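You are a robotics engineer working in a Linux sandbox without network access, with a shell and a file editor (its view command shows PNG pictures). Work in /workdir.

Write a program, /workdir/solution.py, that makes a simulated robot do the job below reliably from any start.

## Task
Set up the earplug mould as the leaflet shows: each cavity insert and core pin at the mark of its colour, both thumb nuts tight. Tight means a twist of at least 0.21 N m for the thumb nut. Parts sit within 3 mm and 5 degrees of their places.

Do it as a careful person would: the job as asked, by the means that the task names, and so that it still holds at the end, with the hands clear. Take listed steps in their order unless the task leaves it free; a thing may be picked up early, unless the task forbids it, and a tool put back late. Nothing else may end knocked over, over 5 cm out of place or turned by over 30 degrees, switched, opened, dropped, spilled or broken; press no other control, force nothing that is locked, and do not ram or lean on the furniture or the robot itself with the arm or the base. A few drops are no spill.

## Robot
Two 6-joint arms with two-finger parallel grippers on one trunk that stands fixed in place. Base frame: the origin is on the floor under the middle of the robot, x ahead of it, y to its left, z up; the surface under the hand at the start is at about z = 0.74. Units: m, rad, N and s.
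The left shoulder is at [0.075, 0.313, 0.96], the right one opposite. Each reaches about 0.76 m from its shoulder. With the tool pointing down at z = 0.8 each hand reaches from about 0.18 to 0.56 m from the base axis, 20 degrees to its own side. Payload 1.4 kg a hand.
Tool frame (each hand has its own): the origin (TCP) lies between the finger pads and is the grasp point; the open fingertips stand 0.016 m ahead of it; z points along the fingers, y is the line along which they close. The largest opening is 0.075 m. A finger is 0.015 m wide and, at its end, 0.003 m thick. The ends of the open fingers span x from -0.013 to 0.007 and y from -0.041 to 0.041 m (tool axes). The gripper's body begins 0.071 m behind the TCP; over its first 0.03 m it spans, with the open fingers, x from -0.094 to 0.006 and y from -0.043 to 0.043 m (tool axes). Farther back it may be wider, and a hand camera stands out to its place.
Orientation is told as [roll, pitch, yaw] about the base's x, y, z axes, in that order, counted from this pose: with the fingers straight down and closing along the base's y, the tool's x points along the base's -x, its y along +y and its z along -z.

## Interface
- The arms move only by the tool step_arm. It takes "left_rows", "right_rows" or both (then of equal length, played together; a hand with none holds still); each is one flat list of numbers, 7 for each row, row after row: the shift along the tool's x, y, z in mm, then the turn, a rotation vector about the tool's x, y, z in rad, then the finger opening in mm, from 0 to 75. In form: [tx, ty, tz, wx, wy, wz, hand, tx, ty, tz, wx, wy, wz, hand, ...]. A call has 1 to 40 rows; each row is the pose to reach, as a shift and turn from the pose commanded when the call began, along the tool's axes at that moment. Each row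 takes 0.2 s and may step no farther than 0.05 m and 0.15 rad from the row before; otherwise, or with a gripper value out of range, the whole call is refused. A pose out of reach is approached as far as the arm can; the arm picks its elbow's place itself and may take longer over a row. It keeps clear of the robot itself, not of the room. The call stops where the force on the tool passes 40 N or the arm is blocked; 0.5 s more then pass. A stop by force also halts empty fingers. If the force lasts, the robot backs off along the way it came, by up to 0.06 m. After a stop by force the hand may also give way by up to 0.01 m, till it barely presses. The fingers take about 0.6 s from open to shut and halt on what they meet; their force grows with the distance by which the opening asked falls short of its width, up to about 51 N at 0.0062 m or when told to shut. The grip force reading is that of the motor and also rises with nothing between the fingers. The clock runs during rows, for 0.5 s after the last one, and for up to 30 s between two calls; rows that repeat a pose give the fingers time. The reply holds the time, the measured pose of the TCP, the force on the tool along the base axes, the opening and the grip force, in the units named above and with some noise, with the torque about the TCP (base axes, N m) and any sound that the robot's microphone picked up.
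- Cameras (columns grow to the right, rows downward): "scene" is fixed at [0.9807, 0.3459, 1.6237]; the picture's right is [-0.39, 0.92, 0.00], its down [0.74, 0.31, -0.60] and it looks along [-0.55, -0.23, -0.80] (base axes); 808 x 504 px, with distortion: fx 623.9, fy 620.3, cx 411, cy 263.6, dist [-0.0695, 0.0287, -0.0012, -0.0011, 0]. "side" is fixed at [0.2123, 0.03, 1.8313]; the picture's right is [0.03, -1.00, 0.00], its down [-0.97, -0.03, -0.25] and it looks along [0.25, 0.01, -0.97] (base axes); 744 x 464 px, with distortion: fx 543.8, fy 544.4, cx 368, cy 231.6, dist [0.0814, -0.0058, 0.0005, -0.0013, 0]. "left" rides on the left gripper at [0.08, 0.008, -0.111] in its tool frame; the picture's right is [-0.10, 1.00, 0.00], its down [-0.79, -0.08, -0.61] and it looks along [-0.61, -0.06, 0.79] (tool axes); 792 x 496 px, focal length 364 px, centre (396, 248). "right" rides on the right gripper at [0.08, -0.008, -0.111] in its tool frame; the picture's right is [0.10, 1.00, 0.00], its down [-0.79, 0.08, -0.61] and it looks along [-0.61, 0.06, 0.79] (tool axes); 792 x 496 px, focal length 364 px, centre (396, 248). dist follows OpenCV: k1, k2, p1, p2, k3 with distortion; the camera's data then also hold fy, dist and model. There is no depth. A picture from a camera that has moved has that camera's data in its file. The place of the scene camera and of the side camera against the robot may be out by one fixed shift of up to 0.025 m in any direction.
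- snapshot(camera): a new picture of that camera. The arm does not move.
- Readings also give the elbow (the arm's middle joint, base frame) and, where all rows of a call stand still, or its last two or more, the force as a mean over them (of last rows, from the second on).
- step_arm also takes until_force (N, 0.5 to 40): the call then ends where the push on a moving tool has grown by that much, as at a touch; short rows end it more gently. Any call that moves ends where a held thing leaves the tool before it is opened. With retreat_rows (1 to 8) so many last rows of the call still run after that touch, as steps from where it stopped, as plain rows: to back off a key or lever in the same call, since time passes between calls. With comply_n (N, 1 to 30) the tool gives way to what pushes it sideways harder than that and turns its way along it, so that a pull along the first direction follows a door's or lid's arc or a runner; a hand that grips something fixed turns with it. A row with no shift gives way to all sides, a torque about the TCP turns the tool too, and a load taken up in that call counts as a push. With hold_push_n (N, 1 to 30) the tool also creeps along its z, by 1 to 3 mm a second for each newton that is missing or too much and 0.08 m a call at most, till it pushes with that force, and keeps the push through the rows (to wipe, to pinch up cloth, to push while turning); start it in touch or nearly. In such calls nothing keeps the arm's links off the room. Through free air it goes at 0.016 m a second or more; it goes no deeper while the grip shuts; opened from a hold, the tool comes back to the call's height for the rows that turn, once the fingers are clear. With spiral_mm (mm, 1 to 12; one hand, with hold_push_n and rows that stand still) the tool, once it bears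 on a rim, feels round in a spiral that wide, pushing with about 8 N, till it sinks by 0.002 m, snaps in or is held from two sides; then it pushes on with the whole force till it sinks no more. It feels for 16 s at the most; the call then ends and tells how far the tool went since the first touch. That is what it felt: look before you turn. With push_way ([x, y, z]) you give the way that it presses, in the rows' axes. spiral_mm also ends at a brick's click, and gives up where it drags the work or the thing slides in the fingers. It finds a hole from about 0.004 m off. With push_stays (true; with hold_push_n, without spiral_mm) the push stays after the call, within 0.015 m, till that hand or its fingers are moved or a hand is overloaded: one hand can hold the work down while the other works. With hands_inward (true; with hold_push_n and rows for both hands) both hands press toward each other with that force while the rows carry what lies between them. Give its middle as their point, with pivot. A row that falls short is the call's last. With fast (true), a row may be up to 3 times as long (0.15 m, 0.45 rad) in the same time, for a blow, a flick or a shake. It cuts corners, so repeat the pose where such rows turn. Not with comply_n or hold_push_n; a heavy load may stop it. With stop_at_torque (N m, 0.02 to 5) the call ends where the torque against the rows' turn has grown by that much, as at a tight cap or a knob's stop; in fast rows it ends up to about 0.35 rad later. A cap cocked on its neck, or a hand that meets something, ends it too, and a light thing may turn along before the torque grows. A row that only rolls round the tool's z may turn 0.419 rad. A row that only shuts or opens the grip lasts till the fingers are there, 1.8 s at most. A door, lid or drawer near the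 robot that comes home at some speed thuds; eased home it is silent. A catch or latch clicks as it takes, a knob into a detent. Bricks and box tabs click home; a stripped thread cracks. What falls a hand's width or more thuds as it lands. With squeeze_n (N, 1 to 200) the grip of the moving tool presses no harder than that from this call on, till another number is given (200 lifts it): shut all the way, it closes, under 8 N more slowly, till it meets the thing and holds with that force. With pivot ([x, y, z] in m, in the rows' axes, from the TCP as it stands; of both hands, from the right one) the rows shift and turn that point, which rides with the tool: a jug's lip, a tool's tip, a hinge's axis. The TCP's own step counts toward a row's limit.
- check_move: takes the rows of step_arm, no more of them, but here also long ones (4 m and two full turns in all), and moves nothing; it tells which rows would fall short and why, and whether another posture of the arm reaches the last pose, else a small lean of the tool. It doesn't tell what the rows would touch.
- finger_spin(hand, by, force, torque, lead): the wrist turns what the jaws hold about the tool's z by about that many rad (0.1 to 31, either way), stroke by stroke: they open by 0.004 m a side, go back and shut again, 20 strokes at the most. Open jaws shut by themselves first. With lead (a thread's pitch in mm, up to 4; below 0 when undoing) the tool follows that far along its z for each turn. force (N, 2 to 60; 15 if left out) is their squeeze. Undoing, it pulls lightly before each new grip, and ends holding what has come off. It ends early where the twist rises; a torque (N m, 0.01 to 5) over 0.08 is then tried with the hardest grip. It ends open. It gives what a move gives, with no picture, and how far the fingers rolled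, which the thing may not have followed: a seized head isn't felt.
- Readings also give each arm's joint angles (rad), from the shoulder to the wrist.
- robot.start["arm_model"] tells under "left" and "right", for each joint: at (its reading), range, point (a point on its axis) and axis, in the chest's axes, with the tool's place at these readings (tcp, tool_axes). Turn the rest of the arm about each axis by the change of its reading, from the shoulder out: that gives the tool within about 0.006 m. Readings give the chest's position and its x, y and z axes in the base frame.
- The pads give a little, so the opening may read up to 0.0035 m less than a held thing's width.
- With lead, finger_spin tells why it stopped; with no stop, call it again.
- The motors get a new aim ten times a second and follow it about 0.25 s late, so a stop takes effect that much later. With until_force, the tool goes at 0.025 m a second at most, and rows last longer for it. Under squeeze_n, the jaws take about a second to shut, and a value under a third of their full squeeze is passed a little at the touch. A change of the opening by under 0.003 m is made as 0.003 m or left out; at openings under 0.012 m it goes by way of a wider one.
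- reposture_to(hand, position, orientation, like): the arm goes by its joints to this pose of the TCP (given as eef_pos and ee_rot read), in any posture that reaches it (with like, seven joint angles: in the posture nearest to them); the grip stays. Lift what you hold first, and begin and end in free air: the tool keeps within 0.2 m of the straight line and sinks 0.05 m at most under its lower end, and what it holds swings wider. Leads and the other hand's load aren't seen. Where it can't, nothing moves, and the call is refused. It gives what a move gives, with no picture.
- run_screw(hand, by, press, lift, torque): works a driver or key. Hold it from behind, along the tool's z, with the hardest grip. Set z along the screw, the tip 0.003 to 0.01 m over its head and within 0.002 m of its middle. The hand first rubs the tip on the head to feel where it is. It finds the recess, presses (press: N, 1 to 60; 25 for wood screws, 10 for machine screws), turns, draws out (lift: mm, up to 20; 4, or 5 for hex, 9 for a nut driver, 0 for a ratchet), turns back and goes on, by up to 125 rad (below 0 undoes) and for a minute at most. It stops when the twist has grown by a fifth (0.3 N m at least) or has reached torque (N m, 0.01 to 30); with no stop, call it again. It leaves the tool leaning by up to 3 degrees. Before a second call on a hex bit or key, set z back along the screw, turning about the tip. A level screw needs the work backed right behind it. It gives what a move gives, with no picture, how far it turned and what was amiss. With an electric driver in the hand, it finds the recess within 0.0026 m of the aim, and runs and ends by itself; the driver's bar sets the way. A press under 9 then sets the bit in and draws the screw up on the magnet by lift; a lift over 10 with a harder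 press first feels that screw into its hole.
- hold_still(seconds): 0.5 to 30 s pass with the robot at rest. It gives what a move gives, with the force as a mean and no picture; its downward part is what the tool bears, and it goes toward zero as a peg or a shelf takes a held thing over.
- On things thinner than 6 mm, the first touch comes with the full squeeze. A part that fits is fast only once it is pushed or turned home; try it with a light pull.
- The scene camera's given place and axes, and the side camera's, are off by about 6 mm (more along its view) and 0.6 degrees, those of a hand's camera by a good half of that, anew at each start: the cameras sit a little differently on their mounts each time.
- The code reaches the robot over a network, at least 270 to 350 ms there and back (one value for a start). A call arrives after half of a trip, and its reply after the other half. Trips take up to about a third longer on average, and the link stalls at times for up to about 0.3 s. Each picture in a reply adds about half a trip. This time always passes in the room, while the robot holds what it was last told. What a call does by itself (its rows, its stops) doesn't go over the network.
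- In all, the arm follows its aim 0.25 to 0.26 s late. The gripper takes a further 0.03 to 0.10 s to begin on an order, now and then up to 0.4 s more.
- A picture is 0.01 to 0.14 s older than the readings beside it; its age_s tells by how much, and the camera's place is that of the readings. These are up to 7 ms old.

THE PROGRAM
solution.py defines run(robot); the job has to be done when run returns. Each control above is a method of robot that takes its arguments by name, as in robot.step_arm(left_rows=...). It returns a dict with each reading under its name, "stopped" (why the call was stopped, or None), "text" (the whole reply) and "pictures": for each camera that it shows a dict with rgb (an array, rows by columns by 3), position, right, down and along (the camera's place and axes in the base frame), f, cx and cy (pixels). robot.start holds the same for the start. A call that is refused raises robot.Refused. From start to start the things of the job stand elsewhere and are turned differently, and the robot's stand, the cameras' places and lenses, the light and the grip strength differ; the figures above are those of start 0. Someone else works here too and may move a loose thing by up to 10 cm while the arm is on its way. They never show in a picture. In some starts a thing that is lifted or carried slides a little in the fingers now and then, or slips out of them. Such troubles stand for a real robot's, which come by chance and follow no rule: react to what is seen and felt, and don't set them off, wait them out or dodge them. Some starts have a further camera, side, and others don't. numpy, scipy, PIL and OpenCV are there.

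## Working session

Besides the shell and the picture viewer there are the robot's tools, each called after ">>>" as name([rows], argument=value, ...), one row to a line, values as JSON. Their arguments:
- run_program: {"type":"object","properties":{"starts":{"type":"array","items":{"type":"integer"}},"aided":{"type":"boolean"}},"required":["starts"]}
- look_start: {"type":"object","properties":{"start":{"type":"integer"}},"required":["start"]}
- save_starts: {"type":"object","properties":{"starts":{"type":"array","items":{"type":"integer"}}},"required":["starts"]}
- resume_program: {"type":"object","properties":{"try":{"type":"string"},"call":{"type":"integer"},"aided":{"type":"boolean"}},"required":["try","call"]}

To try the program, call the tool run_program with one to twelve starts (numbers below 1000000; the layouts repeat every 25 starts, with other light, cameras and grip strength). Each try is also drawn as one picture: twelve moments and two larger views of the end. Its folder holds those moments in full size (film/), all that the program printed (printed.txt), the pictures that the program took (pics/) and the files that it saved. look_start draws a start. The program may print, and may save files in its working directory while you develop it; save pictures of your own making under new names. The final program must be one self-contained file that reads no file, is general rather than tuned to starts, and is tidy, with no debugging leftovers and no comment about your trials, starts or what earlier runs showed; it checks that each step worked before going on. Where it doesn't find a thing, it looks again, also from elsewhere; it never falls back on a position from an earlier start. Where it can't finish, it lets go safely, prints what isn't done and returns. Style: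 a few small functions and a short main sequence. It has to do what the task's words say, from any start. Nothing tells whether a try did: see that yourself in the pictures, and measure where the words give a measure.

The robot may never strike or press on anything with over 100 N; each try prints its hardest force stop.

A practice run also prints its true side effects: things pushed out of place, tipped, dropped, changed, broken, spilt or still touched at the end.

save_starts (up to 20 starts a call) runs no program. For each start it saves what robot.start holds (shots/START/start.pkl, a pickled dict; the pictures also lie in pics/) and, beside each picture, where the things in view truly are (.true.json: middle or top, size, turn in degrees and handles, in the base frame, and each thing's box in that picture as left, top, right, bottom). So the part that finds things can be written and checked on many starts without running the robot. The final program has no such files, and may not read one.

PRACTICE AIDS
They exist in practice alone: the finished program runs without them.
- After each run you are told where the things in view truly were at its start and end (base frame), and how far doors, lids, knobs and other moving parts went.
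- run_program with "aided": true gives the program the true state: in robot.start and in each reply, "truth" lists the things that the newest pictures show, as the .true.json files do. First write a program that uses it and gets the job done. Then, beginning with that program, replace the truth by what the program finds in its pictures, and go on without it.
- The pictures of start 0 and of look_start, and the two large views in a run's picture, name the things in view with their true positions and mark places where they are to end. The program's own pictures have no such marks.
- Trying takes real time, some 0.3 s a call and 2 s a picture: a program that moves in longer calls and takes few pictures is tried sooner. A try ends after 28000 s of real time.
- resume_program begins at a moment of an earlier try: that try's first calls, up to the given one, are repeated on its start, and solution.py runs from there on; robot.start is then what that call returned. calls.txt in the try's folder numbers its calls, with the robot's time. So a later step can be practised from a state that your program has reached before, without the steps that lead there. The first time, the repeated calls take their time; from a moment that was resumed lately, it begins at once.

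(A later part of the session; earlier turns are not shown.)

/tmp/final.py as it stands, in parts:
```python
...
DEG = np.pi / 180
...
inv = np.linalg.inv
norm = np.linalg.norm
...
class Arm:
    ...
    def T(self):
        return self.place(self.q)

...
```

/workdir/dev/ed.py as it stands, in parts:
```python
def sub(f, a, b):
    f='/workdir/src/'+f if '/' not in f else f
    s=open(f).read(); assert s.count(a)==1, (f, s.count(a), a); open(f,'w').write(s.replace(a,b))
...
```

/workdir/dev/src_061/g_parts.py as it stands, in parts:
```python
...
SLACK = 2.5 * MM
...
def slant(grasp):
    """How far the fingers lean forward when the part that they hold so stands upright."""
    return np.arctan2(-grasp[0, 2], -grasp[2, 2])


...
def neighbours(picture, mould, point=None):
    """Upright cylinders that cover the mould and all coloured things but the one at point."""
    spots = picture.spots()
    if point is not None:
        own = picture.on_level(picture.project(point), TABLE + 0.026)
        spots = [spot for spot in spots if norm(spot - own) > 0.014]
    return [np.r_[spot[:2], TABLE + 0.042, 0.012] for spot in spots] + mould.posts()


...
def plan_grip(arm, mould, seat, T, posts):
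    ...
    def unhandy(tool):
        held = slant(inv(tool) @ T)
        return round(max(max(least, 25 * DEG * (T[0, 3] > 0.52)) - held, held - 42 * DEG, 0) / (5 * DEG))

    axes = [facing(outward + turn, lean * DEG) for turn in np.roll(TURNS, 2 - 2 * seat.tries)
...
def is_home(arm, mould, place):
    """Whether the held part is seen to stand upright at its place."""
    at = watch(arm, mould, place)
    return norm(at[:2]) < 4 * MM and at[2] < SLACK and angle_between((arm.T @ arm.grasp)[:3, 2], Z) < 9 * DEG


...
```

```bash
cd /workdir && sed -n 1465,1680p solution.py; cat dev/final.py
```

```text
    return check_seated(arm, mould, seat, seat.rest)


def fit_part(arms, mould, seat):
    seat_part(arms, mould, seat)
    mould.add(seat.part, seat.place)


# ---------------------------------------------------------------- the lid

def find_lid(arm):
    """The pose of the lid, on the rails of its tray or lower down."""
    for picture in views(arm):
        fit = find_plate(picture, LID, TABLE + 0.024)
        if fit and on_bench(fit.T[:3, 3]):
            return fit.T
    raise Mishap("the lid is not to be seen")


def lid_hold(arm, mould, lid):
    """The tool's pose against the lid, across its middle, with which the arm can take it and lay it on the mould."""
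    outward = arm.bearing(lid[:3, 3])
    for roll, lean, turn in itertools.product(range(0, 24, 3), (0, 10, -10, 20), (0, np.pi)):
        R = facing(turn, lean * DEG, np.sign(np.sin(outward - heading(lid[:3, 0]) - turn)) * roll * DEG)
        hold = pose(R, -Z * min(0.015 - 0.0003 * roll, max(lid[2, 3] - TABLE - 0.004, 0.007)) - R[:, 2] * TIP)
        if (arm.reaches(shifted(lid @ hold, 0.008 * level(outward)), 0.04) and arm.reaches(lid @ hold)
                and arm.reaches(mould.T @ pose(p=LID_SEAT) @ hold, 0.06)):
            return hold
    raise Mishap("the lid is out of reach")


def free_lid(arms, mould):
    """The pose of the loose lid; if it has fallen too near the bolster for a finger, the bolster is drawn aside."""
    arm = arms[0]
    for _ in range(3):
        make_way(arms, arm)
        mould.visit(arm, 0.11)
        lid = find_lid(arm)
        at = apply(inv(mould.T), lid[:3, 3])
        if abs(at[1]) < 0.04 or clearance(lid @ lid_hold(arm, mould, lid), OPEN, mould.posts()) > 2 * MM:
            break
        stud = STUDS[int(at[0] > 0)]
        tow(arms[::-1], mould, stud, apply(mould.T, stud - Y * np.copysign(0.045, at[1]))[:2])
    return lid


def take_lid(arm, mould, lid):
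    hold, arm.gap = lid_hold(arm, mould, lid), OPEN
    arm.travel(shifted(lid @ hold, Z * 0.04))
    fit = find_plate(arm.look(), LID, lid[2, 3], lid)
    if fit is None or norm(offset(fit.T, lid)[:3]) > 0.02:
        raise Mishap("the lid is no longer where it was")
    arm.move(shifted(fit.T @ hold, Z * 0.017), 0.005)
    fit = fit_edges(arm.look(), LID, fit.T, fit.trust, (5, 3, 2, 2))
    arm.settle(fit.T @ hold, 1.5 * MM)
    arm.pinch(LID)
    arm.held, arm.grasp, arm.load = LID, inv(arm.T) @ fit.T, 2.9
    look_holding(arm)
    arm.move(shifted(arm.T, Z * 0.035), 0.004)
    look_holding(arm)


def lay_lid(arm, mould, seat):
    arm.travel(over_seat(arm, mould, seat.place + [0, 0.07, 0.06]))
    if not mould.see(arm, look_holding(arm)):
        mould.overview(arm)
    mouth = seat.place + Z * seat.entry
    for _ in range(4):
        arm.move(over_seat(arm, mould, mouth + [0, 0.045, 0.012]), 0.005)
        watch(arm, mould, seat.place)
        arm.move(over_seat(arm, mould, mouth + Z * 0.005), 0.003)
        arm.trim(over_seat(arm, mould, mouth), arm.grasp[:3, 3], 0.088)
        arm.dip(max(standing(arm, mould, mouth)[2], 0) + 8 * MM)
        if seek(arm, mould, mouth) and work_down(arm, mould, seat.place, sway=8, push=4):
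            arm.let_go(OPEN, 0.05)
            return check_seated(arm, mould, seat, 0)
        arm.move(shifted(arm.T, Z * (0.012 - standing(arm, mould, mouth)[2])), 0.003)
    raise Mishap("the lid does not go down over the studs")


def fit_lid(arms, mould, seat):
    height, arm = left_in(arms, mould, seat), arms[0]
    if height is None and not arm.held:
        take_lid(arm, mould, free_lid(arms, mould))
    elif height is not None and height > SLACK:
        take_lid(arm, mould, mould.T @ pose(p=seat.place + Z * height))
    if arm.held:
        lay_lid(arm, mould, seat)
    mould.cover()


# ---------------------------------------------------------------- the thumb nuts

PITCH = 1.25 * MM
STROKE = 1.6
TWIST = 0.42  # N m at the wrist, which reads up to 0.1 N m more than the nut gets
WIND_UP = 0.085


def on_nut(arm, nut, yaw):
    """The upright tool pose that has a nut's knurl in the middle of the pads."""
    R = facing(arm.bearing(nut) + yaw)
    return pose(R, nut + Z * (0.004 + TIP) + R[:, 0] * 0.003)


def turning(arm, nut, yaw):
    """Joint angles that turn the tool about a nut to a yaw."""
    start, path = wrap(heading(-arm.T[:3, 0]) - arm.bearing(nut)), [arm.q]
    for turn in np.linspace(start, yaw, int(abs(yaw - start) / 0.13) + 2)[1:]:
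        path.append(arm.solve(on_nut(arm, nut, turn), path[-1], loose=True))
    return path[1:]


def stroke(arm, nut):
    """Turn a nut on by half a turn with a light grip; False if it resists on the way."""
    arm.pinch(NUT, 25)
    for yaw in np.linspace(STROKE, -STROKE, 9)[1:]:
        aims = arm.aims(turning(arm, nut, yaw))[0]
        arm.send(aims + aims[-1:])
        twist = (aims[-1][5] - arm.q[5] - arm.lag[1, 5]) * STIFFNESS[5]
        if twist > 0.22:
            return False
    return True


def tighten(arm):
    """Lean on the nut with the hardest grip; True once it has borne the twist, False if it runs on."""
    arm.relax()
    arm.pinch(NUT)
    borne = []
    for _ in range(10):
        before = arm.q[5]
        arm.send([arm.resting() + WIND_UP * np.eye(6)[5]] * 3)
        twist = arm.reply[arm.side + "_wrist_torque"][2]
        borne = borne + [twist] if twist > TWIST and arm.q[5] - before < WIND_UP / 4 else []
        if len(borne) == 3:
            print(f"thumb nut tight: the wrist reads {np.mean(borne):.2f} N m")
            return True
        if twist < 0.15:
            break
    return False


def screw_down(arm, mould, seat, height):
    """Run a nut that stands at a height on its stud down to the lid, and tighten it."""
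    arm.gap = 0.044
    arm.travel(shifted(on_nut(arm, apply(mould.T, seat.place), STROKE), Z * 0.035))
    for _ in range(24):
        height += np.clip(sight_in(arm, mould, seat, [height])[0] - height, -0.7 * MM, 0.7 * MM)
        nut = apply(mould.T, seat.place + Z * height)
        miss = norm(offset(on_nut(arm, nut, STROKE), arm.T)[:3])
        if miss > 1.5 * MM:
            arm.settle(on_nut(arm, nut, STROKE), MM, 2)
        if miss > 0.01:
            continue
        if (not stroke(arm, nut) or height < MM) and tighten(arm):
            arm.let_go(0.044, 0.04)
            return check_seated(arm, mould, seat, 0)
        arm.relax()
        arm.grip(0.044)
        arm.follow(turning(arm, nut, STROKE), free=False, rest=2)
        height = max(height - PITCH / 2, 0)
    raise Mishap("the thumb nut does not come tight")


def fit_nut(arms, mould, seat):
    height = seat_part(arms, mould, seat)
    make_way(arms, arms[0])
    screw_down(arms[0], mould, seat, height)
    mould.add(NUT, seat.place)


# ---------------------------------------------------------------- the job

def steps(arms, mould):
    """The steps of the leaflet, in its order; the first arm that a step is given takes the lead in it."""
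    left, right = arms, arms[::-1]
    yield "finding the bolster with the right hand", partial(calibrate, right, mould)
    yield "finding the bolster with the left hand", partial(calibrate, left, mould)
    yield "bolster", partial(bring_near, left, mould)
    for c, part in INSERTS.items():
        yield part.name, partial(fit_part, left, mould, Seat(part, (ROW[c], -0.002, -0.012), 0.012, lean=10))
    yield "lid", partial(fit_lid, right, mould, Seat(LID, LID_SEAT, 0.024))
    for number, stud in zip(("first", "second"), STUDS):
        yield number + " thumb nut", partial(fit_nut, right, mould, Seat(NUT, stud * X, 0.014, rest=0.007))
    for c, part in PINS.items():
        yield part.name, partial(fit_part, left, mould, Seat(part, (ROW[c], -0.006, -0.022), 0.021, lean=25))
    yield "nozzle", partial(fit_part, right, mould, Seat(NOZZLE, (0, 0.017, -0.0088), 0.0088, lean=25))


def persist(step, arms):
    """Do a step, and after a mishap try it again."""
    for _ in range(6):
        try:
            step()
            return True
        except (Mishap, arms[0].robot.Refused) as mishap:
            print("trouble:", mishap)
            for arm in arms:
                arm.recover()
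    return False


def run(robot):
    arms, mould = [Arm(robot, side) for side in ("left", "right")], Mould()
    work = list(steps(arms, mould))
    while work and persist(work[0][1], arms):
        work.pop(0)
    for arm in arms:
        persist(lambda: arm.held and put_down(arm, mould), arms)
        persist(arm.park, arms)
    print("not done: " + ", ".join(name for name, _ in work) if work else "the mould is set up")
"""Build the final solution.py from src/*.py without the development logs."""
import ast, glob, re, sys
text = ''.join(open(f).read() for f in sorted(glob.glob('/workdir/src/*.py')))
lines = [l for l in text.split('\n') if not re.match(r'\s*(if tool is not None: )?log\(', l)]
text = '\n'.join(lines)
tree = ast.parse(text)
assert not re.search(r'\blog\b|U6', text)
for i, l in enumerate(lines, 1):
    if len(l) > 120: print('long', i, len(l))
    if l != l.rstrip(): print('trailing', i)
names = [n.id for n in ast.walk(tree) if isinstance(n, ast.Name) and isinstance(n.ctx, ast.Load)]
attrs = [n.attr for n in ast.walk(tree) if isinstance(n, ast.Attribute) and isinstance(n.ctx, ast.Load)]
for n in ast.walk(tree):
    if isinstance(n, (ast.FunctionDef, ast.ClassDef)) and n.name not in names + attrs and not n.name.startswith('__'): print('unused def', n.name)
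    if isinstance(n, ast.Attribute) and isinstance(n.ctx, ast.Store) and n.attr not in attrs: print('unused attr', n.attr)
    if isinstance(n, ast.FunctionDef):
        used = {m.id for m in ast.walk(n) if isinstance(m, ast.Name) and isinstance(m.ctx, ast.Load)}
        for v in {m.id for m in ast.walk(n) if isinstance(m, ast.Name) and isinstance(m.ctx, ast.Store)} | {a.arg for a in n.args.args}:
            if v not in used and v not in ('_', 'self'): print('unused local', n.name, v)
for n in tree.body:
    if isinstance(n, ast.Assign):
        for m in ast.walk(n):
            if isinstance(m, ast.Name) and isinstance(m.ctx, ast.Store) and m.id not in names: print('unused const', m.id)
open(sys.argv[1] if len(sys.argv) > 1 else '/workdir/solution.py', 'w').write(text)
print(len(lines), 'lines')
```

```bash
cd /workdir && cat dev/ed.py && python3 - <<'EOF'
exec(open('/workdir/dev/ed.py').read())
sub('g_parts.py', "if norm(spot - own) > 0.014]", "if norm(spot - own) > 0.018]")
sub('g_parts.py', """        held = slant(inv(tool) @ T)
        return round(max(max(least, 25 * DEG * (T[0, 3] > 0.52)) - held, held - 42 * DEG, 0) / (5 * DEG))
""", """        held, low, high = slant(inv(tool) @ T), max(least, 25 * DEG * (T[0, 3] > 0.52)), max(least, 36 * DEG)
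        return round(max(low - held, held - high, 0) / (5 * DEG))
""")
sub('g_parts.py', "and at[2] < SLACK and angle_between", "and abs(at[2]) < SLACK and angle_between")
EOF
grep -n "abs(at\[2\])\|0.018\]\|36 \* DEG" src/g_parts.py; python3 dev/final.py; diff solution.py dev/final_061.py; ls runs 2>/dev/null | tail -5; ls
```

```text
def sub(f, a, b):
    f='/workdir/src/'+f if '/' not in f else f
    s=open(f).read(); assert s.count(a)==1, (f, s.count(a), a); open(f,'w').write(s.replace(a,b))
def between(f, a, b, new):
    f='/workdir/src/'+f if '/' not in f else f
    s=open(f).read(); i=s.index(a); j=s.index(b,i) if b else len(s); open(f,'w').write(s[:i]+new+s[j:])
58:        spots = [spot for spot in spots if norm(spot - own) > 0.018]
84:        held, low, high = slant(inv(tool) @ T), max(least, 25 * DEG * (T[0, 3] > 0.52)), max(least, 36 * DEG)
296:    return norm(at[:2]) < 4 * MM and abs(at[2]) < SLACK and angle_between((arm.T @ arm.grasp)[:3, 2], Z) < 9 * DEG
unused local sunk depth
1677 lines
1143c1143
<         spots = [spot for spot in spots if norm(spot - own) > 0.018]
---
>         spots = [spot for spot in spots if norm(spot - own) > 0.014]
1169,1170c1169,1170
<         held, low, high = slant(inv(tool) @ T), max(least, 25 * DEG * (T[0, 3] > 0.52)), max(least, 36 * DEG)
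<         return round(max(low - held, held - high, 0) / (5 * DEG))
---
>         held = slant(inv(tool) @ T)
>         return round(max(max(least, 25 * DEG * (T[0, 3] > 0.52)) - held, held - 42 * DEG, 0) / (5 * DEG))
1371c1371
<     return norm(at[:2]) < 4 * MM and abs(at[2]) < SLACK and angle_between((arm.T @ arm.grasp)[:3, 2], Z) < 9 * DEG
---
>     return norm(at[:2]) < 4 * MM and at[2] < SLACK and angle_between((arm.T @ arm.grasp)[:3, 2], Z) < 9 * DEG
062_start309
062_start311
062_start315
062_start317
063_start311
dev
exp
pics
runs
shots
solution.py
src
start0
view
```

>>> run_program(starts=[406,407,410,413,422,411,421,420,401,412])

```text
start 406: the program ran to its end; ended at 1817 s after 922 calls; force stops 0; side effects: none; picture: runs/064_start406/film.png
truly, at the start (base frame, m): mould bolster middle [0.49, -0.007, 0.773], turned 172.0 degrees; cavity insert middle [0.454, 0.19, 0.758], turned -79.0 degrees; core pin middle [0.575, 0.198, 0.764], turned -79.0 degrees; cavity insert middle [0.435, 0.284, 0.758], turned -79.0 degrees; core pin middle [0.53, 0.189, 0.764], turned -79.0 degrees; cavity insert middle [0.463, 0.143, 0.758], turned -79.0 degrees; core pin middle [0.559, 0.276, 0.764], turned -79.0 degrees; cavity insert middle [0.444, 0.237, 0.758], turned -79.0 degrees; core pin middle [0.515, 0.268, 0.764], turned -79.0 degrees; mould lid plate middle [0.561, -0.252, 0.761], turned -85.0 degrees; filling nozzle middle [0.461, -0.26, 0.76], turned -85.0 degrees; thumb nut middle [0.456, -0.2, 0.752], turned -85.0 degrees; thumb nut middle [0.466, -0.32, 0.752], turned -85.0 degrees; plate tray middle [0.511, -0.256, 0.748], turned -85.0 degrees; insert tray middle [0.503, 0.224, 0.754], turned -79.0 degrees
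truly, at the end (base frame, m): mould bolster middle [0.306, -0.027, 0.773], turned 92.0 degrees; cavity insert middle [0.311, -0.074, 0.768], turned -131.0 degrees; core pin middle [0.311, -0.075, 0.788], turned -166.0 degrees; cavity insert middle [0.309, -0.043, 0.768], turned -151.0 degrees; core pin middle [0.31, -0.043, 0.788], turned -172.0 degrees; cavity insert middle [0.308, -0.01, 0.768], turned -120.0 degrees; core pin middle [0.309, -0.011, 0.788], turned -150.0 degrees; cavity insert middle [0.306, 0.022, 0.768], turned -161.0 degrees; core pin middle [0.307, 0.022, 0.788], turned 154.0 degrees; mould lid plate middle [0.303, -0.027, 0.787], turned 92.0 degrees; filling nozzle middle [0.286, -0.028, 0.798], turned -30.0 degrees; thumb nut middle [0.298, 0.061, 0.8], turned -76.0 degrees; thumb nut middle [0.306, -0.115, 0.8], turned -77.0 degrees; plate tray middle [0.511, -0.256, 0.748], turned -85.0 degrees; insert tray middle [0.503, 0.225, 0.754], turned -79.0 degrees
trouble: the right arm stopped in row 13 (right hand): the held thing left the tool; the commanded pose is now the measured one
thumb nut tight: the wrist reads 0.46 N m
thumb nut tight: the wrist reads 0.51 N m
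the mould is set up

start 407: the program ran to its end; ended at 1737 s after 875 calls; force stops 0; side effects: none; picture: runs/064_start407/film.png
truly, at the start (base frame, m): mould bolster middle [0.462, -0.018, 0.773], turned -76.0 degrees; cavity insert middle [0.467, 0.197, 0.758], turned -88.0 degrees; core pin middle [0.587, 0.186, 0.764], turned -88.0 degrees; cavity insert middle [0.463, 0.293, 0.758], turned -88.0 degrees; core pin middle [0.542, 0.184, 0.764], turned -88.0 degrees; cavity insert middle [0.469, 0.149, 0.758], turned -88.0 degrees; core pin middle [0.584, 0.266, 0.764], turned -88.0 degrees; cavity insert middle [0.465, 0.245, 0.758], turned -88.0 degrees; core pin middle [0.539, 0.264, 0.764], turned -88.0 degrees; mould lid plate middle [0.554, -0.256, 0.761], turned -90.0 degrees; filling nozzle middle [0.454, -0.255, 0.76], turned -90.0 degrees; thumb nut middle [0.454, -0.195, 0.752], turned -90.0 degrees; thumb nut middle [0.456, -0.415, 0.748], turned -38.0 degrees; plate tray middle [0.504, -0.255, 0.748], turned -90.0 degrees; insert tray middle [0.521, 0.223, 0.754], turned -88.0 degrees
truly, at the end (base frame, m): mould bolster middle [0.355, -0.016, 0.773], turned -32.0 degrees; cavity insert middle [0.314, 0.007, 0.768], turned -174.0 degrees; core pin middle [0.314, 0.008, 0.788], turned 154.0 degrees; cavity insert middle [0.341, -0.009, 0.768], turned -155.0 degrees; core pin middle [0.34, -0.01, 0.788], turned -42.0 degrees; cavity insert middle [0.368, -0.027, 0.768], turned -115.0 degrees; core pin middle [0.367, -0.027, 0.788], turned -100.0 degrees; cavity insert middle [0.395, -0.044, 0.768], turned -135.0 degrees; core pin middle [0.395, -0.044, 0.788], turned -47.0 degrees; mould lid plate middle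 [0.357, -0.013, 0.787], turned -32.0 degrees; filling nozzle middle [0.366, 0.002, 0.798], turned -42.0 degrees; thumb nut middle [0.283, 0.034, 0.8], turned -71.0 degrees; thumb nut middle [0.432, -0.06, 0.8], turned -10.0 degrees; plate tray middle [0.504, -0.255, 0.748], turned -90.0 degrees; insert tray middle [0.521, 0.223, 0.754], turned -88.0 degrees
thumb nut tight: the wrist reads 0.48 N m
thumb nut tight: the wrist reads 0.44 N m
the mould is set up

start 410: the program ran to its end; ended at 1871 s after 929 calls; force stops 0; side effects: none; picture: runs/064_start410/film.png
truly, at the start (base frame, m): mould bolster middle [0.504, 0.021, 0.773], turned 151.0 degrees; cavity insert middle [0.46, 0.234, 0.758], turned -93.0 degrees; core pin middle [0.579, 0.211, 0.764], turned -93.0 degrees; cavity insert middle [0.466, 0.33, 0.758], turned -93.0 degrees; core pin middle [0.534, 0.214, 0.764], turned -93.0 degrees; cavity insert middle [0.457, 0.186, 0.758], turned -93.0 degrees; core pin middle [0.584, 0.291, 0.764], turned -93.0 degrees; cavity insert middle [0.463, 0.282, 0.758], turned -93.0 degrees; core pin middle [0.539, 0.293, 0.764], turned -93.0 degrees; mould lid plate middle [0.564, -0.215, 0.761], turned -95.0 degrees; filling nozzle middle [0.464, -0.207, 0.76], turned -95.0 degrees; thumb nut middle [0.469, -0.147, 0.752], turned -95.0 degrees; thumb nut middle [0.459, -0.267, 0.752], turned -95.0 degrees; plate tray middle [0.514, -0.211, 0.748], turned -95.0 degrees; insert tray middle [0.516, 0.255, 0.754], turned -93.0 degrees
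truly, at the end (base frame, m): mould bolster middle [0.311, -0.049, 0.773], turned 100.0 degrees; cavity insert middle [0.322, -0.096, 0.768], turned -151.0 degrees; core pin middle [0.322, -0.096, 0.788], turned -141.0 degrees; cavity insert middle [0.316, -0.064, 0.768], turned 168.0 degrees; core pin middle [0.316, -0.065, 0.788], turned -177.0 degrees; cavity insert middle [0.311, -0.033, 0.768], turned -170.0 degrees; core pin middle [0.311, -0.033, 0.788], turned -155.0 degrees; cavity insert middle [0.305, -0.001, 0.768], turned -171.0 degrees; core pin middle [0.305, -0.002, 0.788], turned -173.0 degrees; mould lid plate middle [0.307, -0.05, 0.787], turned 100.0 degrees; filling nozzle middle [0.291, -0.053, 0.798], turned 29.0 degrees; thumb nut middle [0.322, -0.136, 0.8], turned -106.0 degrees; thumb nut middle [0.292, 0.037, 0.8], turned -67.0 degrees; insert tray middle [0.516, 0.255, 0.754], turned -93.0 degrees; plate tray middle [0.514, -0.211, 0.748], turned -95.0 degrees
thumb nut tight: the wrist reads 0.51 N m
thumb nut tight: the wrist reads 0.53 N m
the mould is set up

start 413: the program ran to its end; ended at 1839 s after 912 calls; force stops 0; side effects: none; picture: runs/064_start413/film.png
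truly, at the start (base frame, m): mould bolster middle [0.53, -0.05, 0.773], turned 165.0 degrees; cavity insert middle [0.455, 0.142, 0.758], turned -96.0 degrees; core pin middle [0.573, 0.114, 0.764], turned -96.0 degrees; cavity insert middle [0.464, 0.238, 0.758], turned -96.0 degrees; core pin middle [0.528, 0.119, 0.764], turned -96.0 degrees; cavity insert middle [0.45, 0.094, 0.758], turned -96.0 degrees; core pin middle [0.58, 0.194, 0.764], turned -96.0 degrees; cavity insert middle [0.459, 0.19, 0.758], turned -96.0 degrees; core pin middle [0.536, 0.198, 0.764], turned -96.0 degrees; mould lid plate middle [0.563, -0.311, 0.761], turned -86.0 degrees; filling nozzle middle [0.463, -0.317, 0.76], turned -86.0 degrees; thumb nut middle [0.459, -0.257, 0.752], turned -86.0 degrees; thumb nut middle [0.484, -0.436, 0.75], turned 123.0 degrees; plate tray middle [0.513, -0.314, 0.748], turned -86.0 degrees; insert tray middle [0.512, 0.161, 0.754], turned -96.0 degrees
truly, at the end (base frame, m): mould bolster middle [0.308, -0.076, 0.773], turned 92.0 degrees; cavity insert middle [0.312, -0.125, 0.768], turned -135.0 degrees; core pin middle [0.312, -0.125, 0.788], turned 163.0 degrees; cavity insert middle [0.311, -0.093, 0.768], turned 174.0 degrees; core pin middle [0.311, -0.093, 0.788], turned -144.0 degrees; cavity insert middle [0.31, -0.061, 0.768], turned 175.0 degrees; core pin middle [0.309, -0.061, 0.788], turned 141.0 degrees; cavity insert middle [0.308, -0.029, 0.768], turned -162.0 degrees; core pin middle [0.309, -0.029, 0.788], turned -154.0 degrees; mould lid plate middle [0.304, -0.077, 0.787], turned 92.0 degrees; filling nozzle middle [0.288, -0.078, 0.798], turned 42.0 degrees; thumb nut middle [0.307, -0.165, 0.8], turned -86.0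 degrees; thumb nut middle [0.301, 0.011, 0.8], turned 163.0 degrees; plate tray middle [0.513, -0.314, 0.748], turned -86.0 degrees; insert tray middle [0.512, 0.16, 0.754], turned -96.0 degrees
thumb nut tight: the wrist reads 0.47 N m
thumb nut tight: the wrist reads 0.48 N m
the mould is set up

start 422: the program ran to its end; ended at 1897 s after 929 calls; force stops 0; side effects: none; picture: runs/064_start422/film.png
truly, at the start (base frame, m): mould bolster middle [0.534, 0.092, 0.773], turned 98.0 degrees; cavity insert middle [0.465, 0.311, 0.758], turned -90.0 degrees; core pin middle [0.585, 0.295, 0.764], turned -90.0 degrees; cavity insert middle [0.465, 0.407, 0.758], turned -90.0 degrees; core pin middle [0.54, 0.295, 0.764], turned -90.0 degrees; cavity insert middle [0.465, 0.263, 0.758], turned -90.0 degrees; core pin middle [0.585, 0.375, 0.764], turned -90.0 degrees; cavity insert middle [0.465, 0.359, 0.758], turned -90.0 degrees; core pin middle [0.54, 0.375, 0.764], turned -90.0 degrees; mould lid plate middle [0.551, -0.155, 0.761], turned -85.0 degrees; filling nozzle middle [0.451, -0.163, 0.76], turned -85.0 degrees; thumb nut middle [0.446, -0.104, 0.752], turned -85.0 degrees; thumb nut middle [0.475, -0.237, 0.752], turned -43.0 degrees; plate tray middle [0.501, -0.159, 0.748], turned -85.0 degrees; insert tray middle [0.52, 0.335, 0.754], turned -90.0 degrees
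truly, at the end (base frame, m): mould bolster middle [0.304, -0.055, 0.773], turned 97.0 degrees; cavity insert middle [0.312, -0.103, 0.768], turned -130.0 degrees; core pin middle [0.312, -0.103, 0.788], turned 162.0 degrees; cavity insert middle [0.308, -0.071, 0.768], turned -172.0 degrees; core pin middle [0.308, -0.071, 0.788], turned 154.0 degrees; cavity insert middle [0.304, -0.039, 0.768], turned -178.0 degrees; core pin middle [0.304, -0.04, 0.788], turned -174.0 degrees; cavity insert middle [0.301, -0.007, 0.768], turned 157.0 degrees; core pin middle [0.301, -0.008, 0.788], turned 178.0 degrees; mould lid plate middle [0.3, -0.056, 0.787], turned 97.0 degrees; filling nozzle middle [0.283, -0.059, 0.798], turned -1.0 degrees; thumb nut middle [0.29, 0.032, 0.8], turned -90.0 degrees; thumb nut middle [0.31, -0.143, 0.8], turned -41.0 degrees; insert tray middle [0.52, 0.335, 0.754], turned -90.0 degrees; plate tray middle [0.501, -0.159, 0.748], turned -85.0 degrees
thumb nut tight: the wrist reads 0.46 N m
thumb nut tight: the wrist reads 0.52 N m
the mould is set up

start 411: the program ran to its end; ended at 1879 s after 948 calls; force stops 0; side effects: none; picture: runs/064_start411/film.png
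truly, at the start (base frame, m): mould bolster middle [0.56, 0.091, 0.773], turned -174.0 degrees; cavity insert middle [0.453, 0.268, 0.758], turned -91.0 degrees; core pin middle [0.572, 0.25, 0.764], turned -91.0 degrees; cavity insert middle [0.455, 0.364, 0.758], turned -91.0 degrees; core pin middle [0.527, 0.251, 0.764], turned -91.0 degrees; cavity insert middle [0.452, 0.221, 0.758], turned -91.0 degrees; core pin middle [0.574, 0.33, 0.764], turned -91.0 degrees; cavity insert middle [0.454, 0.316, 0.758], turned -91.0 degrees; core pin middle [0.529, 0.331, 0.764], turned -91.0 degrees; mould lid plate middle [0.55, -0.217, 0.761], turned -94.0 degrees; filling nozzle middle [0.45, -0.21, 0.76], turned -94.0 degrees; thumb nut middle [0.454, -0.15, 0.752], turned -94.0 degrees; thumb nut middle [0.421, -0.255, 0.752], turned -155.0 degrees; plate tray middle [0.5, -0.213, 0.748], turned -94.0 degrees; insert tray middle [0.508, 0.291, 0.754], turned -91.0 degrees
truly, at the end (base frame, m): mould bolster middle [0.301, -0.05, 0.773], turned -81.0 degrees; cavity insert middle [0.291, -0.003, 0.768], turned -172.0 degrees; core pin middle [0.292, -0.003, 0.788], turned 121.0 degrees; cavity insert middle [0.297, -0.035, 0.768], turned -157.0 degrees; core pin middle [0.297, -0.035, 0.788], turned 160.0 degrees; cavity insert middle [0.301, -0.066, 0.768], turned -126.0 degrees; core pin middle [0.301, -0.067, 0.788], turned 157.0 degrees; cavity insert middle [0.306, -0.098, 0.768], turned -153.0 degrees; core pin middle [0.307, -0.098, 0.788], turned -145.0 degrees; mould lid plate middle [0.305, -0.05, 0.787], turned -81.0 degrees; filling nozzle middle [0.322, -0.047, 0.798], turned -92.0 degrees; thumb nut middle [0.291, 0.037, 0.8], turned -103.0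 degrees; thumb nut middle [0.318, -0.137, 0.8], turned -163.0 degrees; insert tray middle [0.508, 0.291, 0.754], turned -91.0 degrees; plate tray middle [0.5, -0.213, 0.748], turned -94.0 degrees
thumb nut tight: the wrist reads 0.51 N m
thumb nut tight: the wrist reads 0.44 N m
the mould is set up

start 421: the program ran to its end; ended at 1957 s after 958 calls; force stops 0; side effects: none; picture: runs/064_start421/film.png
truly, at the start (base frame, m): mould bolster middle [0.498, 0.105, 0.773], turned 37.0 degrees; cavity insert middle [0.449, 0.308, 0.758], turned -90.0 degrees; core pin middle [0.569, 0.292, 0.764], turned -90.0 degrees; cavity insert middle [0.449, 0.404, 0.758], turned -90.0 degrees; core pin middle [0.524, 0.292, 0.764], turned -90.0 degrees; cavity insert middle [0.449, 0.26, 0.758], turned -90.0 degrees; core pin middle [0.569, 0.372, 0.764], turned -90.0 degrees; cavity insert middle [0.449, 0.356, 0.758], turned -90.0 degrees; core pin middle [0.524, 0.372, 0.764], turned -90.0 degrees; mould lid plate middle [0.561, -0.159, 0.761], turned -85.0 degrees; filling nozzle middle [0.461, -0.167, 0.76], turned -85.0 degrees; thumb nut middle [0.456, -0.107, 0.752], turned -85.0 degrees; thumb nut middle [0.452, -0.239, 0.752], turned -50.0 degrees; plate tray middle [0.511, -0.163, 0.748], turned -85.0 degrees; insert tray middle [0.504, 0.332, 0.754], turned -90.0 degrees
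truly, at the end (base frame, m): mould bolster middle [0.287, -0.059, 0.773], turned 96.0 degrees; cavity insert middle [0.294, -0.107, 0.768], turned -167.0 degrees; core pin middle [0.295, -0.107, 0.788], turned -138.0 degrees; cavity insert middle [0.291, -0.075, 0.768], turned -172.0 degrees; core pin middle [0.291, -0.075, 0.788], turned -137.0 degrees; cavity insert middle [0.288, -0.043, 0.768], turned -179.0 degrees; core pin middle [0.288, -0.043, 0.788], turned 116.0 degrees; cavity insert middle [0.285, -0.011, 0.768], turned 168.0 degrees; core pin middle [0.285, -0.011, 0.788], turned 167.0 degrees; mould lid plate middle [0.284, -0.06, 0.787], turned 96.0 degrees; filling nozzle middle [0.267, -0.061, 0.798], turned 23.0 degrees; thumb nut middle [0.274, 0.028, 0.8], turned -101.0 degrees; thumb nut middle [0.292, -0.147, 0.8], turned -66.0 degrees; insert tray middle [0.504, 0.332, 0.754], turned -90.0 degrees; plate tray middle [0.511, -0.163, 0.748], turned -85.0 degrees
thumb nut tight: the wrist reads 0.54 N m
thumb nut tight: the wrist reads 0.45 N m
the mould is set up

start 420: the program ran to its end; ended at 1783 s after 889 calls; force stops 0; side effects: none; picture: runs/064_start420/film.png
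truly, at the start (base frame, m): mould bolster middle [0.473, -0.006, 0.773], turned -175.0 degrees; cavity insert middle [0.464, 0.201, 0.758], turned -88.0 degrees; core pin middle [0.584, 0.189, 0.764], turned -88.0 degrees; cavity insert middle [0.461, 0.297, 0.758], turned -88.0 degrees; core pin middle [0.539, 0.187, 0.764], turned -88.0 degrees; cavity insert middle [0.465, 0.153, 0.758], turned -88.0 degrees; core pin middle [0.582, 0.269, 0.764], turned -88.0 degrees; cavity insert middle [0.462, 0.249, 0.758], turned -88.0 degrees; core pin middle [0.537, 0.267, 0.764], turned -88.0 degrees; mould lid plate middle [0.541, -0.244, 0.761], turned -91.0 degrees; filling nozzle middle [0.441, -0.242, 0.76], turned -91.0 degrees; thumb nut middle [0.442, -0.182, 0.752], turned -91.0 degrees; thumb nut middle [0.43, -0.324, 0.752], turned 9.0 degrees; plate tray middle [0.491, -0.243, 0.748], turned -91.0 degrees; insert tray middle [0.518, 0.227, 0.754], turned -88.0 degrees
truly, at the end (base frame, m): mould bolster middle [0.306, -0.008, 0.773], turned -94.0 degrees; cavity insert middle [0.307, 0.04, 0.768], turned -173.0 degrees; core pin middle [0.307, 0.039, 0.788], turned -25.0 degrees; cavity insert middle [0.305, 0.008, 0.768], turned -150.0 degrees; core pin middle [0.305, 0.008, 0.788], turned -127.0 degrees; cavity insert middle [0.303, -0.024, 0.768], turned -124.0 degrees; core pin middle [0.303, -0.024, 0.788], turned -170.0 degrees; cavity insert middle [0.3, -0.056, 0.768], turned -149.0 degrees; core pin middle [0.3, -0.056, 0.788], turned 159.0 degrees; mould lid plate middle [0.31, -0.009, 0.787], turned -94.0 degrees; filling nozzle middle [0.327, -0.01, 0.798], turned 19.0 degrees; thumb nut middle [0.303, -0.096, 0.8], turned -89.0 degrees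; thumb nut middle [0.316, 0.079, 0.8], turned 17.0 degrees; plate tray middle [0.491, -0.243, 0.748], turned -91.0 degrees; insert tray middle [0.518, 0.227, 0.754], turned -88.0 degrees
thumb nut tight: the wrist reads 0.48 N m
thumb nut tight: the wrist reads 0.45 N m
the mould is set up

start 401: the program ran to its end; ended at 1887 s after 958 calls; force stops 0; side effects: none; picture: runs/064_start401/film.png
truly, at the start (base frame, m): mould bolster middle [0.47, -0.013, 0.773], turned 40.0 degrees; cavity insert middle [0.459, 0.212, 0.758], turned -86.0 degrees; core pin middle [0.58, 0.204, 0.764], turned -86.0 degrees; cavity insert middle [0.453, 0.308, 0.758], turned -86.0 degrees; core pin middle [0.535, 0.201, 0.764], turned -86.0 degrees; cavity insert middle [0.462, 0.165, 0.758], turned -86.0 degrees; core pin middle [0.575, 0.284, 0.764], turned -86.0 degrees; cavity insert middle [0.456, 0.26, 0.758], turned -86.0 degrees; core pin middle [0.53, 0.281, 0.764], turned -86.0 degrees; mould lid plate middle [0.569, -0.244, 0.761], turned -91.0 degrees; filling nozzle middle [0.469, -0.242, 0.76], turned -91.0 degrees; thumb nut middle [0.47, -0.182, 0.752], turned -91.0 degrees; thumb nut middle [0.443, -0.333, 0.752], turned 15.0 degrees; insert tray middle [0.513, 0.24, 0.754], turned -86.0 degrees; plate tray middle [0.519, -0.243, 0.748], turned -91.0 degrees
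truly, at the end (base frame, m): mould bolster middle [0.298, 0.01, 0.773], turned 95.0 degrees; cavity insert middle [0.304, -0.038, 0.768], turned -159.0 degrees; core pin middle [0.305, -0.037, 0.788], turned 170.0 degrees; cavity insert middle [0.302, -0.006, 0.768], turned -149.0 degrees; core pin middle [0.302, -0.006, 0.788], turned -137.0 degrees; cavity insert middle [0.299, 0.026, 0.768], turned -147.0 degrees; core pin middle [0.299, 0.026, 0.788], turned -31.0 degrees; cavity insert middle [0.296, 0.058, 0.768], turned -166.0 degrees; core pin middle [0.297, 0.058, 0.788], turned 152.0 degrees; mould lid plate middle [0.295, 0.01, 0.787], turned 95.0 degrees; filling nozzle middle [0.278, 0.009, 0.798], turned -37.0 degrees; thumb nut middle [0.301, -0.078, 0.8], turned -86.0 degrees; thumb nut middle [0.287, 0.097, 0.8], turned 50.0 degrees; insert tray middle [0.513, 0.24, 0.754], turned -86.0 degrees; plate tray middle [0.519, -0.242, 0.748], turned -91.0 degrees
trouble: the fingers missed the thumb nut
thumb nut tight: the wrist reads 0.54 N m
trouble: the fingers missed the thumb nut
thumb nut tight: the wrist reads 0.49 N m
the mould is set up

start 412: the program ran to its end; ended at 1805 s after 933 calls; force stops 0; side effects: none; picture: runs/064_start412/film.png
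truly, at the start (base frame, m): mould bolster middle [0.535, -0.005, 0.773], turned 25.0 degrees; cavity insert middle [0.457, 0.237, 0.758], turned -94.0 degrees; core pin middle [0.576, 0.213, 0.764], turned -94.0 degrees; cavity insert middle [0.464, 0.333, 0.758], turned -94.0 degrees; core pin middle [0.531, 0.216, 0.764], turned -94.0 degrees; cavity insert middle [0.454, 0.189, 0.758], turned -94.0 degrees; core pin middle [0.581, 0.293, 0.764], turned -94.0 degrees; cavity insert middle [0.461, 0.285, 0.758], turned -94.0 degrees; core pin middle [0.537, 0.296, 0.764], turned -94.0 degrees; mould lid plate middle [0.563, -0.214, 0.761], turned -87.0 degrees; filling nozzle middle [0.463, -0.219, 0.76], turned -87.0 degrees; thumb nut middle [0.46, -0.159, 0.752], turned -87.0 degrees; thumb nut middle [0.472, -0.368, 0.748], turned 169.0 degrees; insert tray middle [0.514, 0.257, 0.754], turned -94.0 degrees; plate tray middle [0.513, -0.217, 0.748], turned -87.0 degrees
truly, at the end (base frame, m): mould bolster middle [0.29, -0.05, 0.773], turned 91.0 degrees; cavity insert middle [0.293, -0.098, 0.768], turned -44.0 degrees; core pin middle [0.294, -0.098, 0.788], turned 158.0 degrees; cavity insert middle [0.293, -0.066, 0.768], turned -178.0 degrees; core pin middle [0.293, -0.066, 0.788], turned -152.0 degrees; cavity insert middle [0.292, -0.034, 0.768], turned 165.0 degrees; core pin middle [0.293, -0.034, 0.788], turned 130.0 degrees; cavity insert middle [0.291, -0.002, 0.768], turned 173.0 degrees; core pin middle [0.293, -0.002, 0.788], turned -168.0 degrees; mould lid plate middle [0.287, -0.05, 0.787], turned 91.0 degrees; filling nozzle middle [0.27, -0.05, 0.798], turned -36.0 degrees; thumb nut middle [0.288, -0.138, 0.8], turned -105.0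 degrees; thumb nut middle [0.285, 0.038, 0.8], turned -170.0 degrees; insert tray middle [0.514, 0.257, 0.754], turned -94.0 degrees; plate tray middle [0.513, -0.217, 0.748], turned -87.0 degrees
thumb nut tight: the wrist reads 0.49 N m
thumb nut tight: the wrist reads 0.45 N m
the mould is set up
```

```bash
cd /workdir && cp solution.py dev/final_064.py && rm -rf dev/src_064 && cp -r src dev/src_064 && cat /tmp/meas.py | head -40; ls runs/064_start406 runs/064_start406/film; python3 -c "
from PIL import Image
print(Image.open('/workdir/runs/064_start406/film.png').size)"
```

```text
import numpy as np
# bolster x y yaw | insert,pin x4 (green, blue, red, purple) | lid (+yaw) | nozzle | nuts
D={214:"284 -54 94|289 -102 289 -102 286 -70 286 -70 284 -38 285 -38 283 -6 283 -6|280 -55 94|263 -56|274 33 285 -142",
216:"297 -42 -84|290 5 290 5 293 -27 293 -27 296 -58 296 -59 300 -90 300 -90|301 -42 -84|318 -40|309 -129 292 46",
218:"292 -52 -88|289 -4 289 -5 290 -36 290 -37 291 -69 291 -69 292 -101 292 -101|296 -53 -89|313 -52|294 36 298 -140",
219:"293 -54 93|298 -102 298 -103 296 -70 296 -71 294 -38 295 -39 294 -6 294 -7|289 -55 93|272 -55|285 34 293 -142",
220:"304 -6 -89|301 42 301 42 301 10 302 10 302 -22 303 -22 303 -55 303 -54|308 -6 -89|325 -6|309 -94 306 82",
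221:"283 -62 97|291 -109 291 -110 287 -78 287 -79 283 -46 283 -46 279 -14 279 -15|279 -63 97|262 -65|268 25 290 -150",
224:"289 -57 -87|284 -9 285 -10 287 -41 287 -42 288 -74 289 -74 290 -105 290 -106|294 -57 -87|311 -56|288 31 298 -145",
223:"309 -56 94|314 -104 315 -104 313 -72 313 -72 310 -39 311 -40 308 -7 308 -8|305 -56 94|289 -58|299 32 311 -144",
202:"279 16 93|284 -32 285 -32 282 0 283 0 280 31 281 31 279 64 279 63|276 15 93|259 14|280 -72 271 103",
212:"295 -56 85|292 -104 293 -104 296 -72 296 -72 298 -40 299 -40 301 -8 302 -8|291 -55 85|275 -54|298 32 283 -143"}
for s,t in D.items():
    b,r,l,n,u=[np.array(x.split(),float) for x in t.split('|')]
    a=np.radians(b[2]); R=np.array([[np.cos(a),-np.sin(a)],[np.sin(a),np.cos(a)]]); loc=lambda p:(p.reshape(-1,2)-b[:2])@R
    e=np.linalg.norm(loc(r)-[(x,-2) for x in (-48,-16,16,48) for _ in (0,1)],axis=1)
    un=loc(u); eu=np.linalg.norm(np.c_[abs(un[:,0])-88,un[:,1]-4],axis=1)
    print(s,'inserts/pins %.1f lid %.1f (%.0f deg) nozzle %.1f nuts %.1f'%(e.max(),np.linalg.norm(loc(l[:2])-(0,4)),l[2]-b[2],np.linalg.norm(loc(n)-(0,21)),eu.max()))
runs/064_start406:
calls.txt
film
film.png
pics
printed.txt
solution.py

runs/064_start406/film:
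00_0s.png
01_62s.png
02_105s.png
03_174s.png
04_273s.png
05_425s.png
06_597s.png
07_825s.png
08_1017s.png
09_1255s.png
10_1473s.png
11_1817s.png
(1280, 1000)
```

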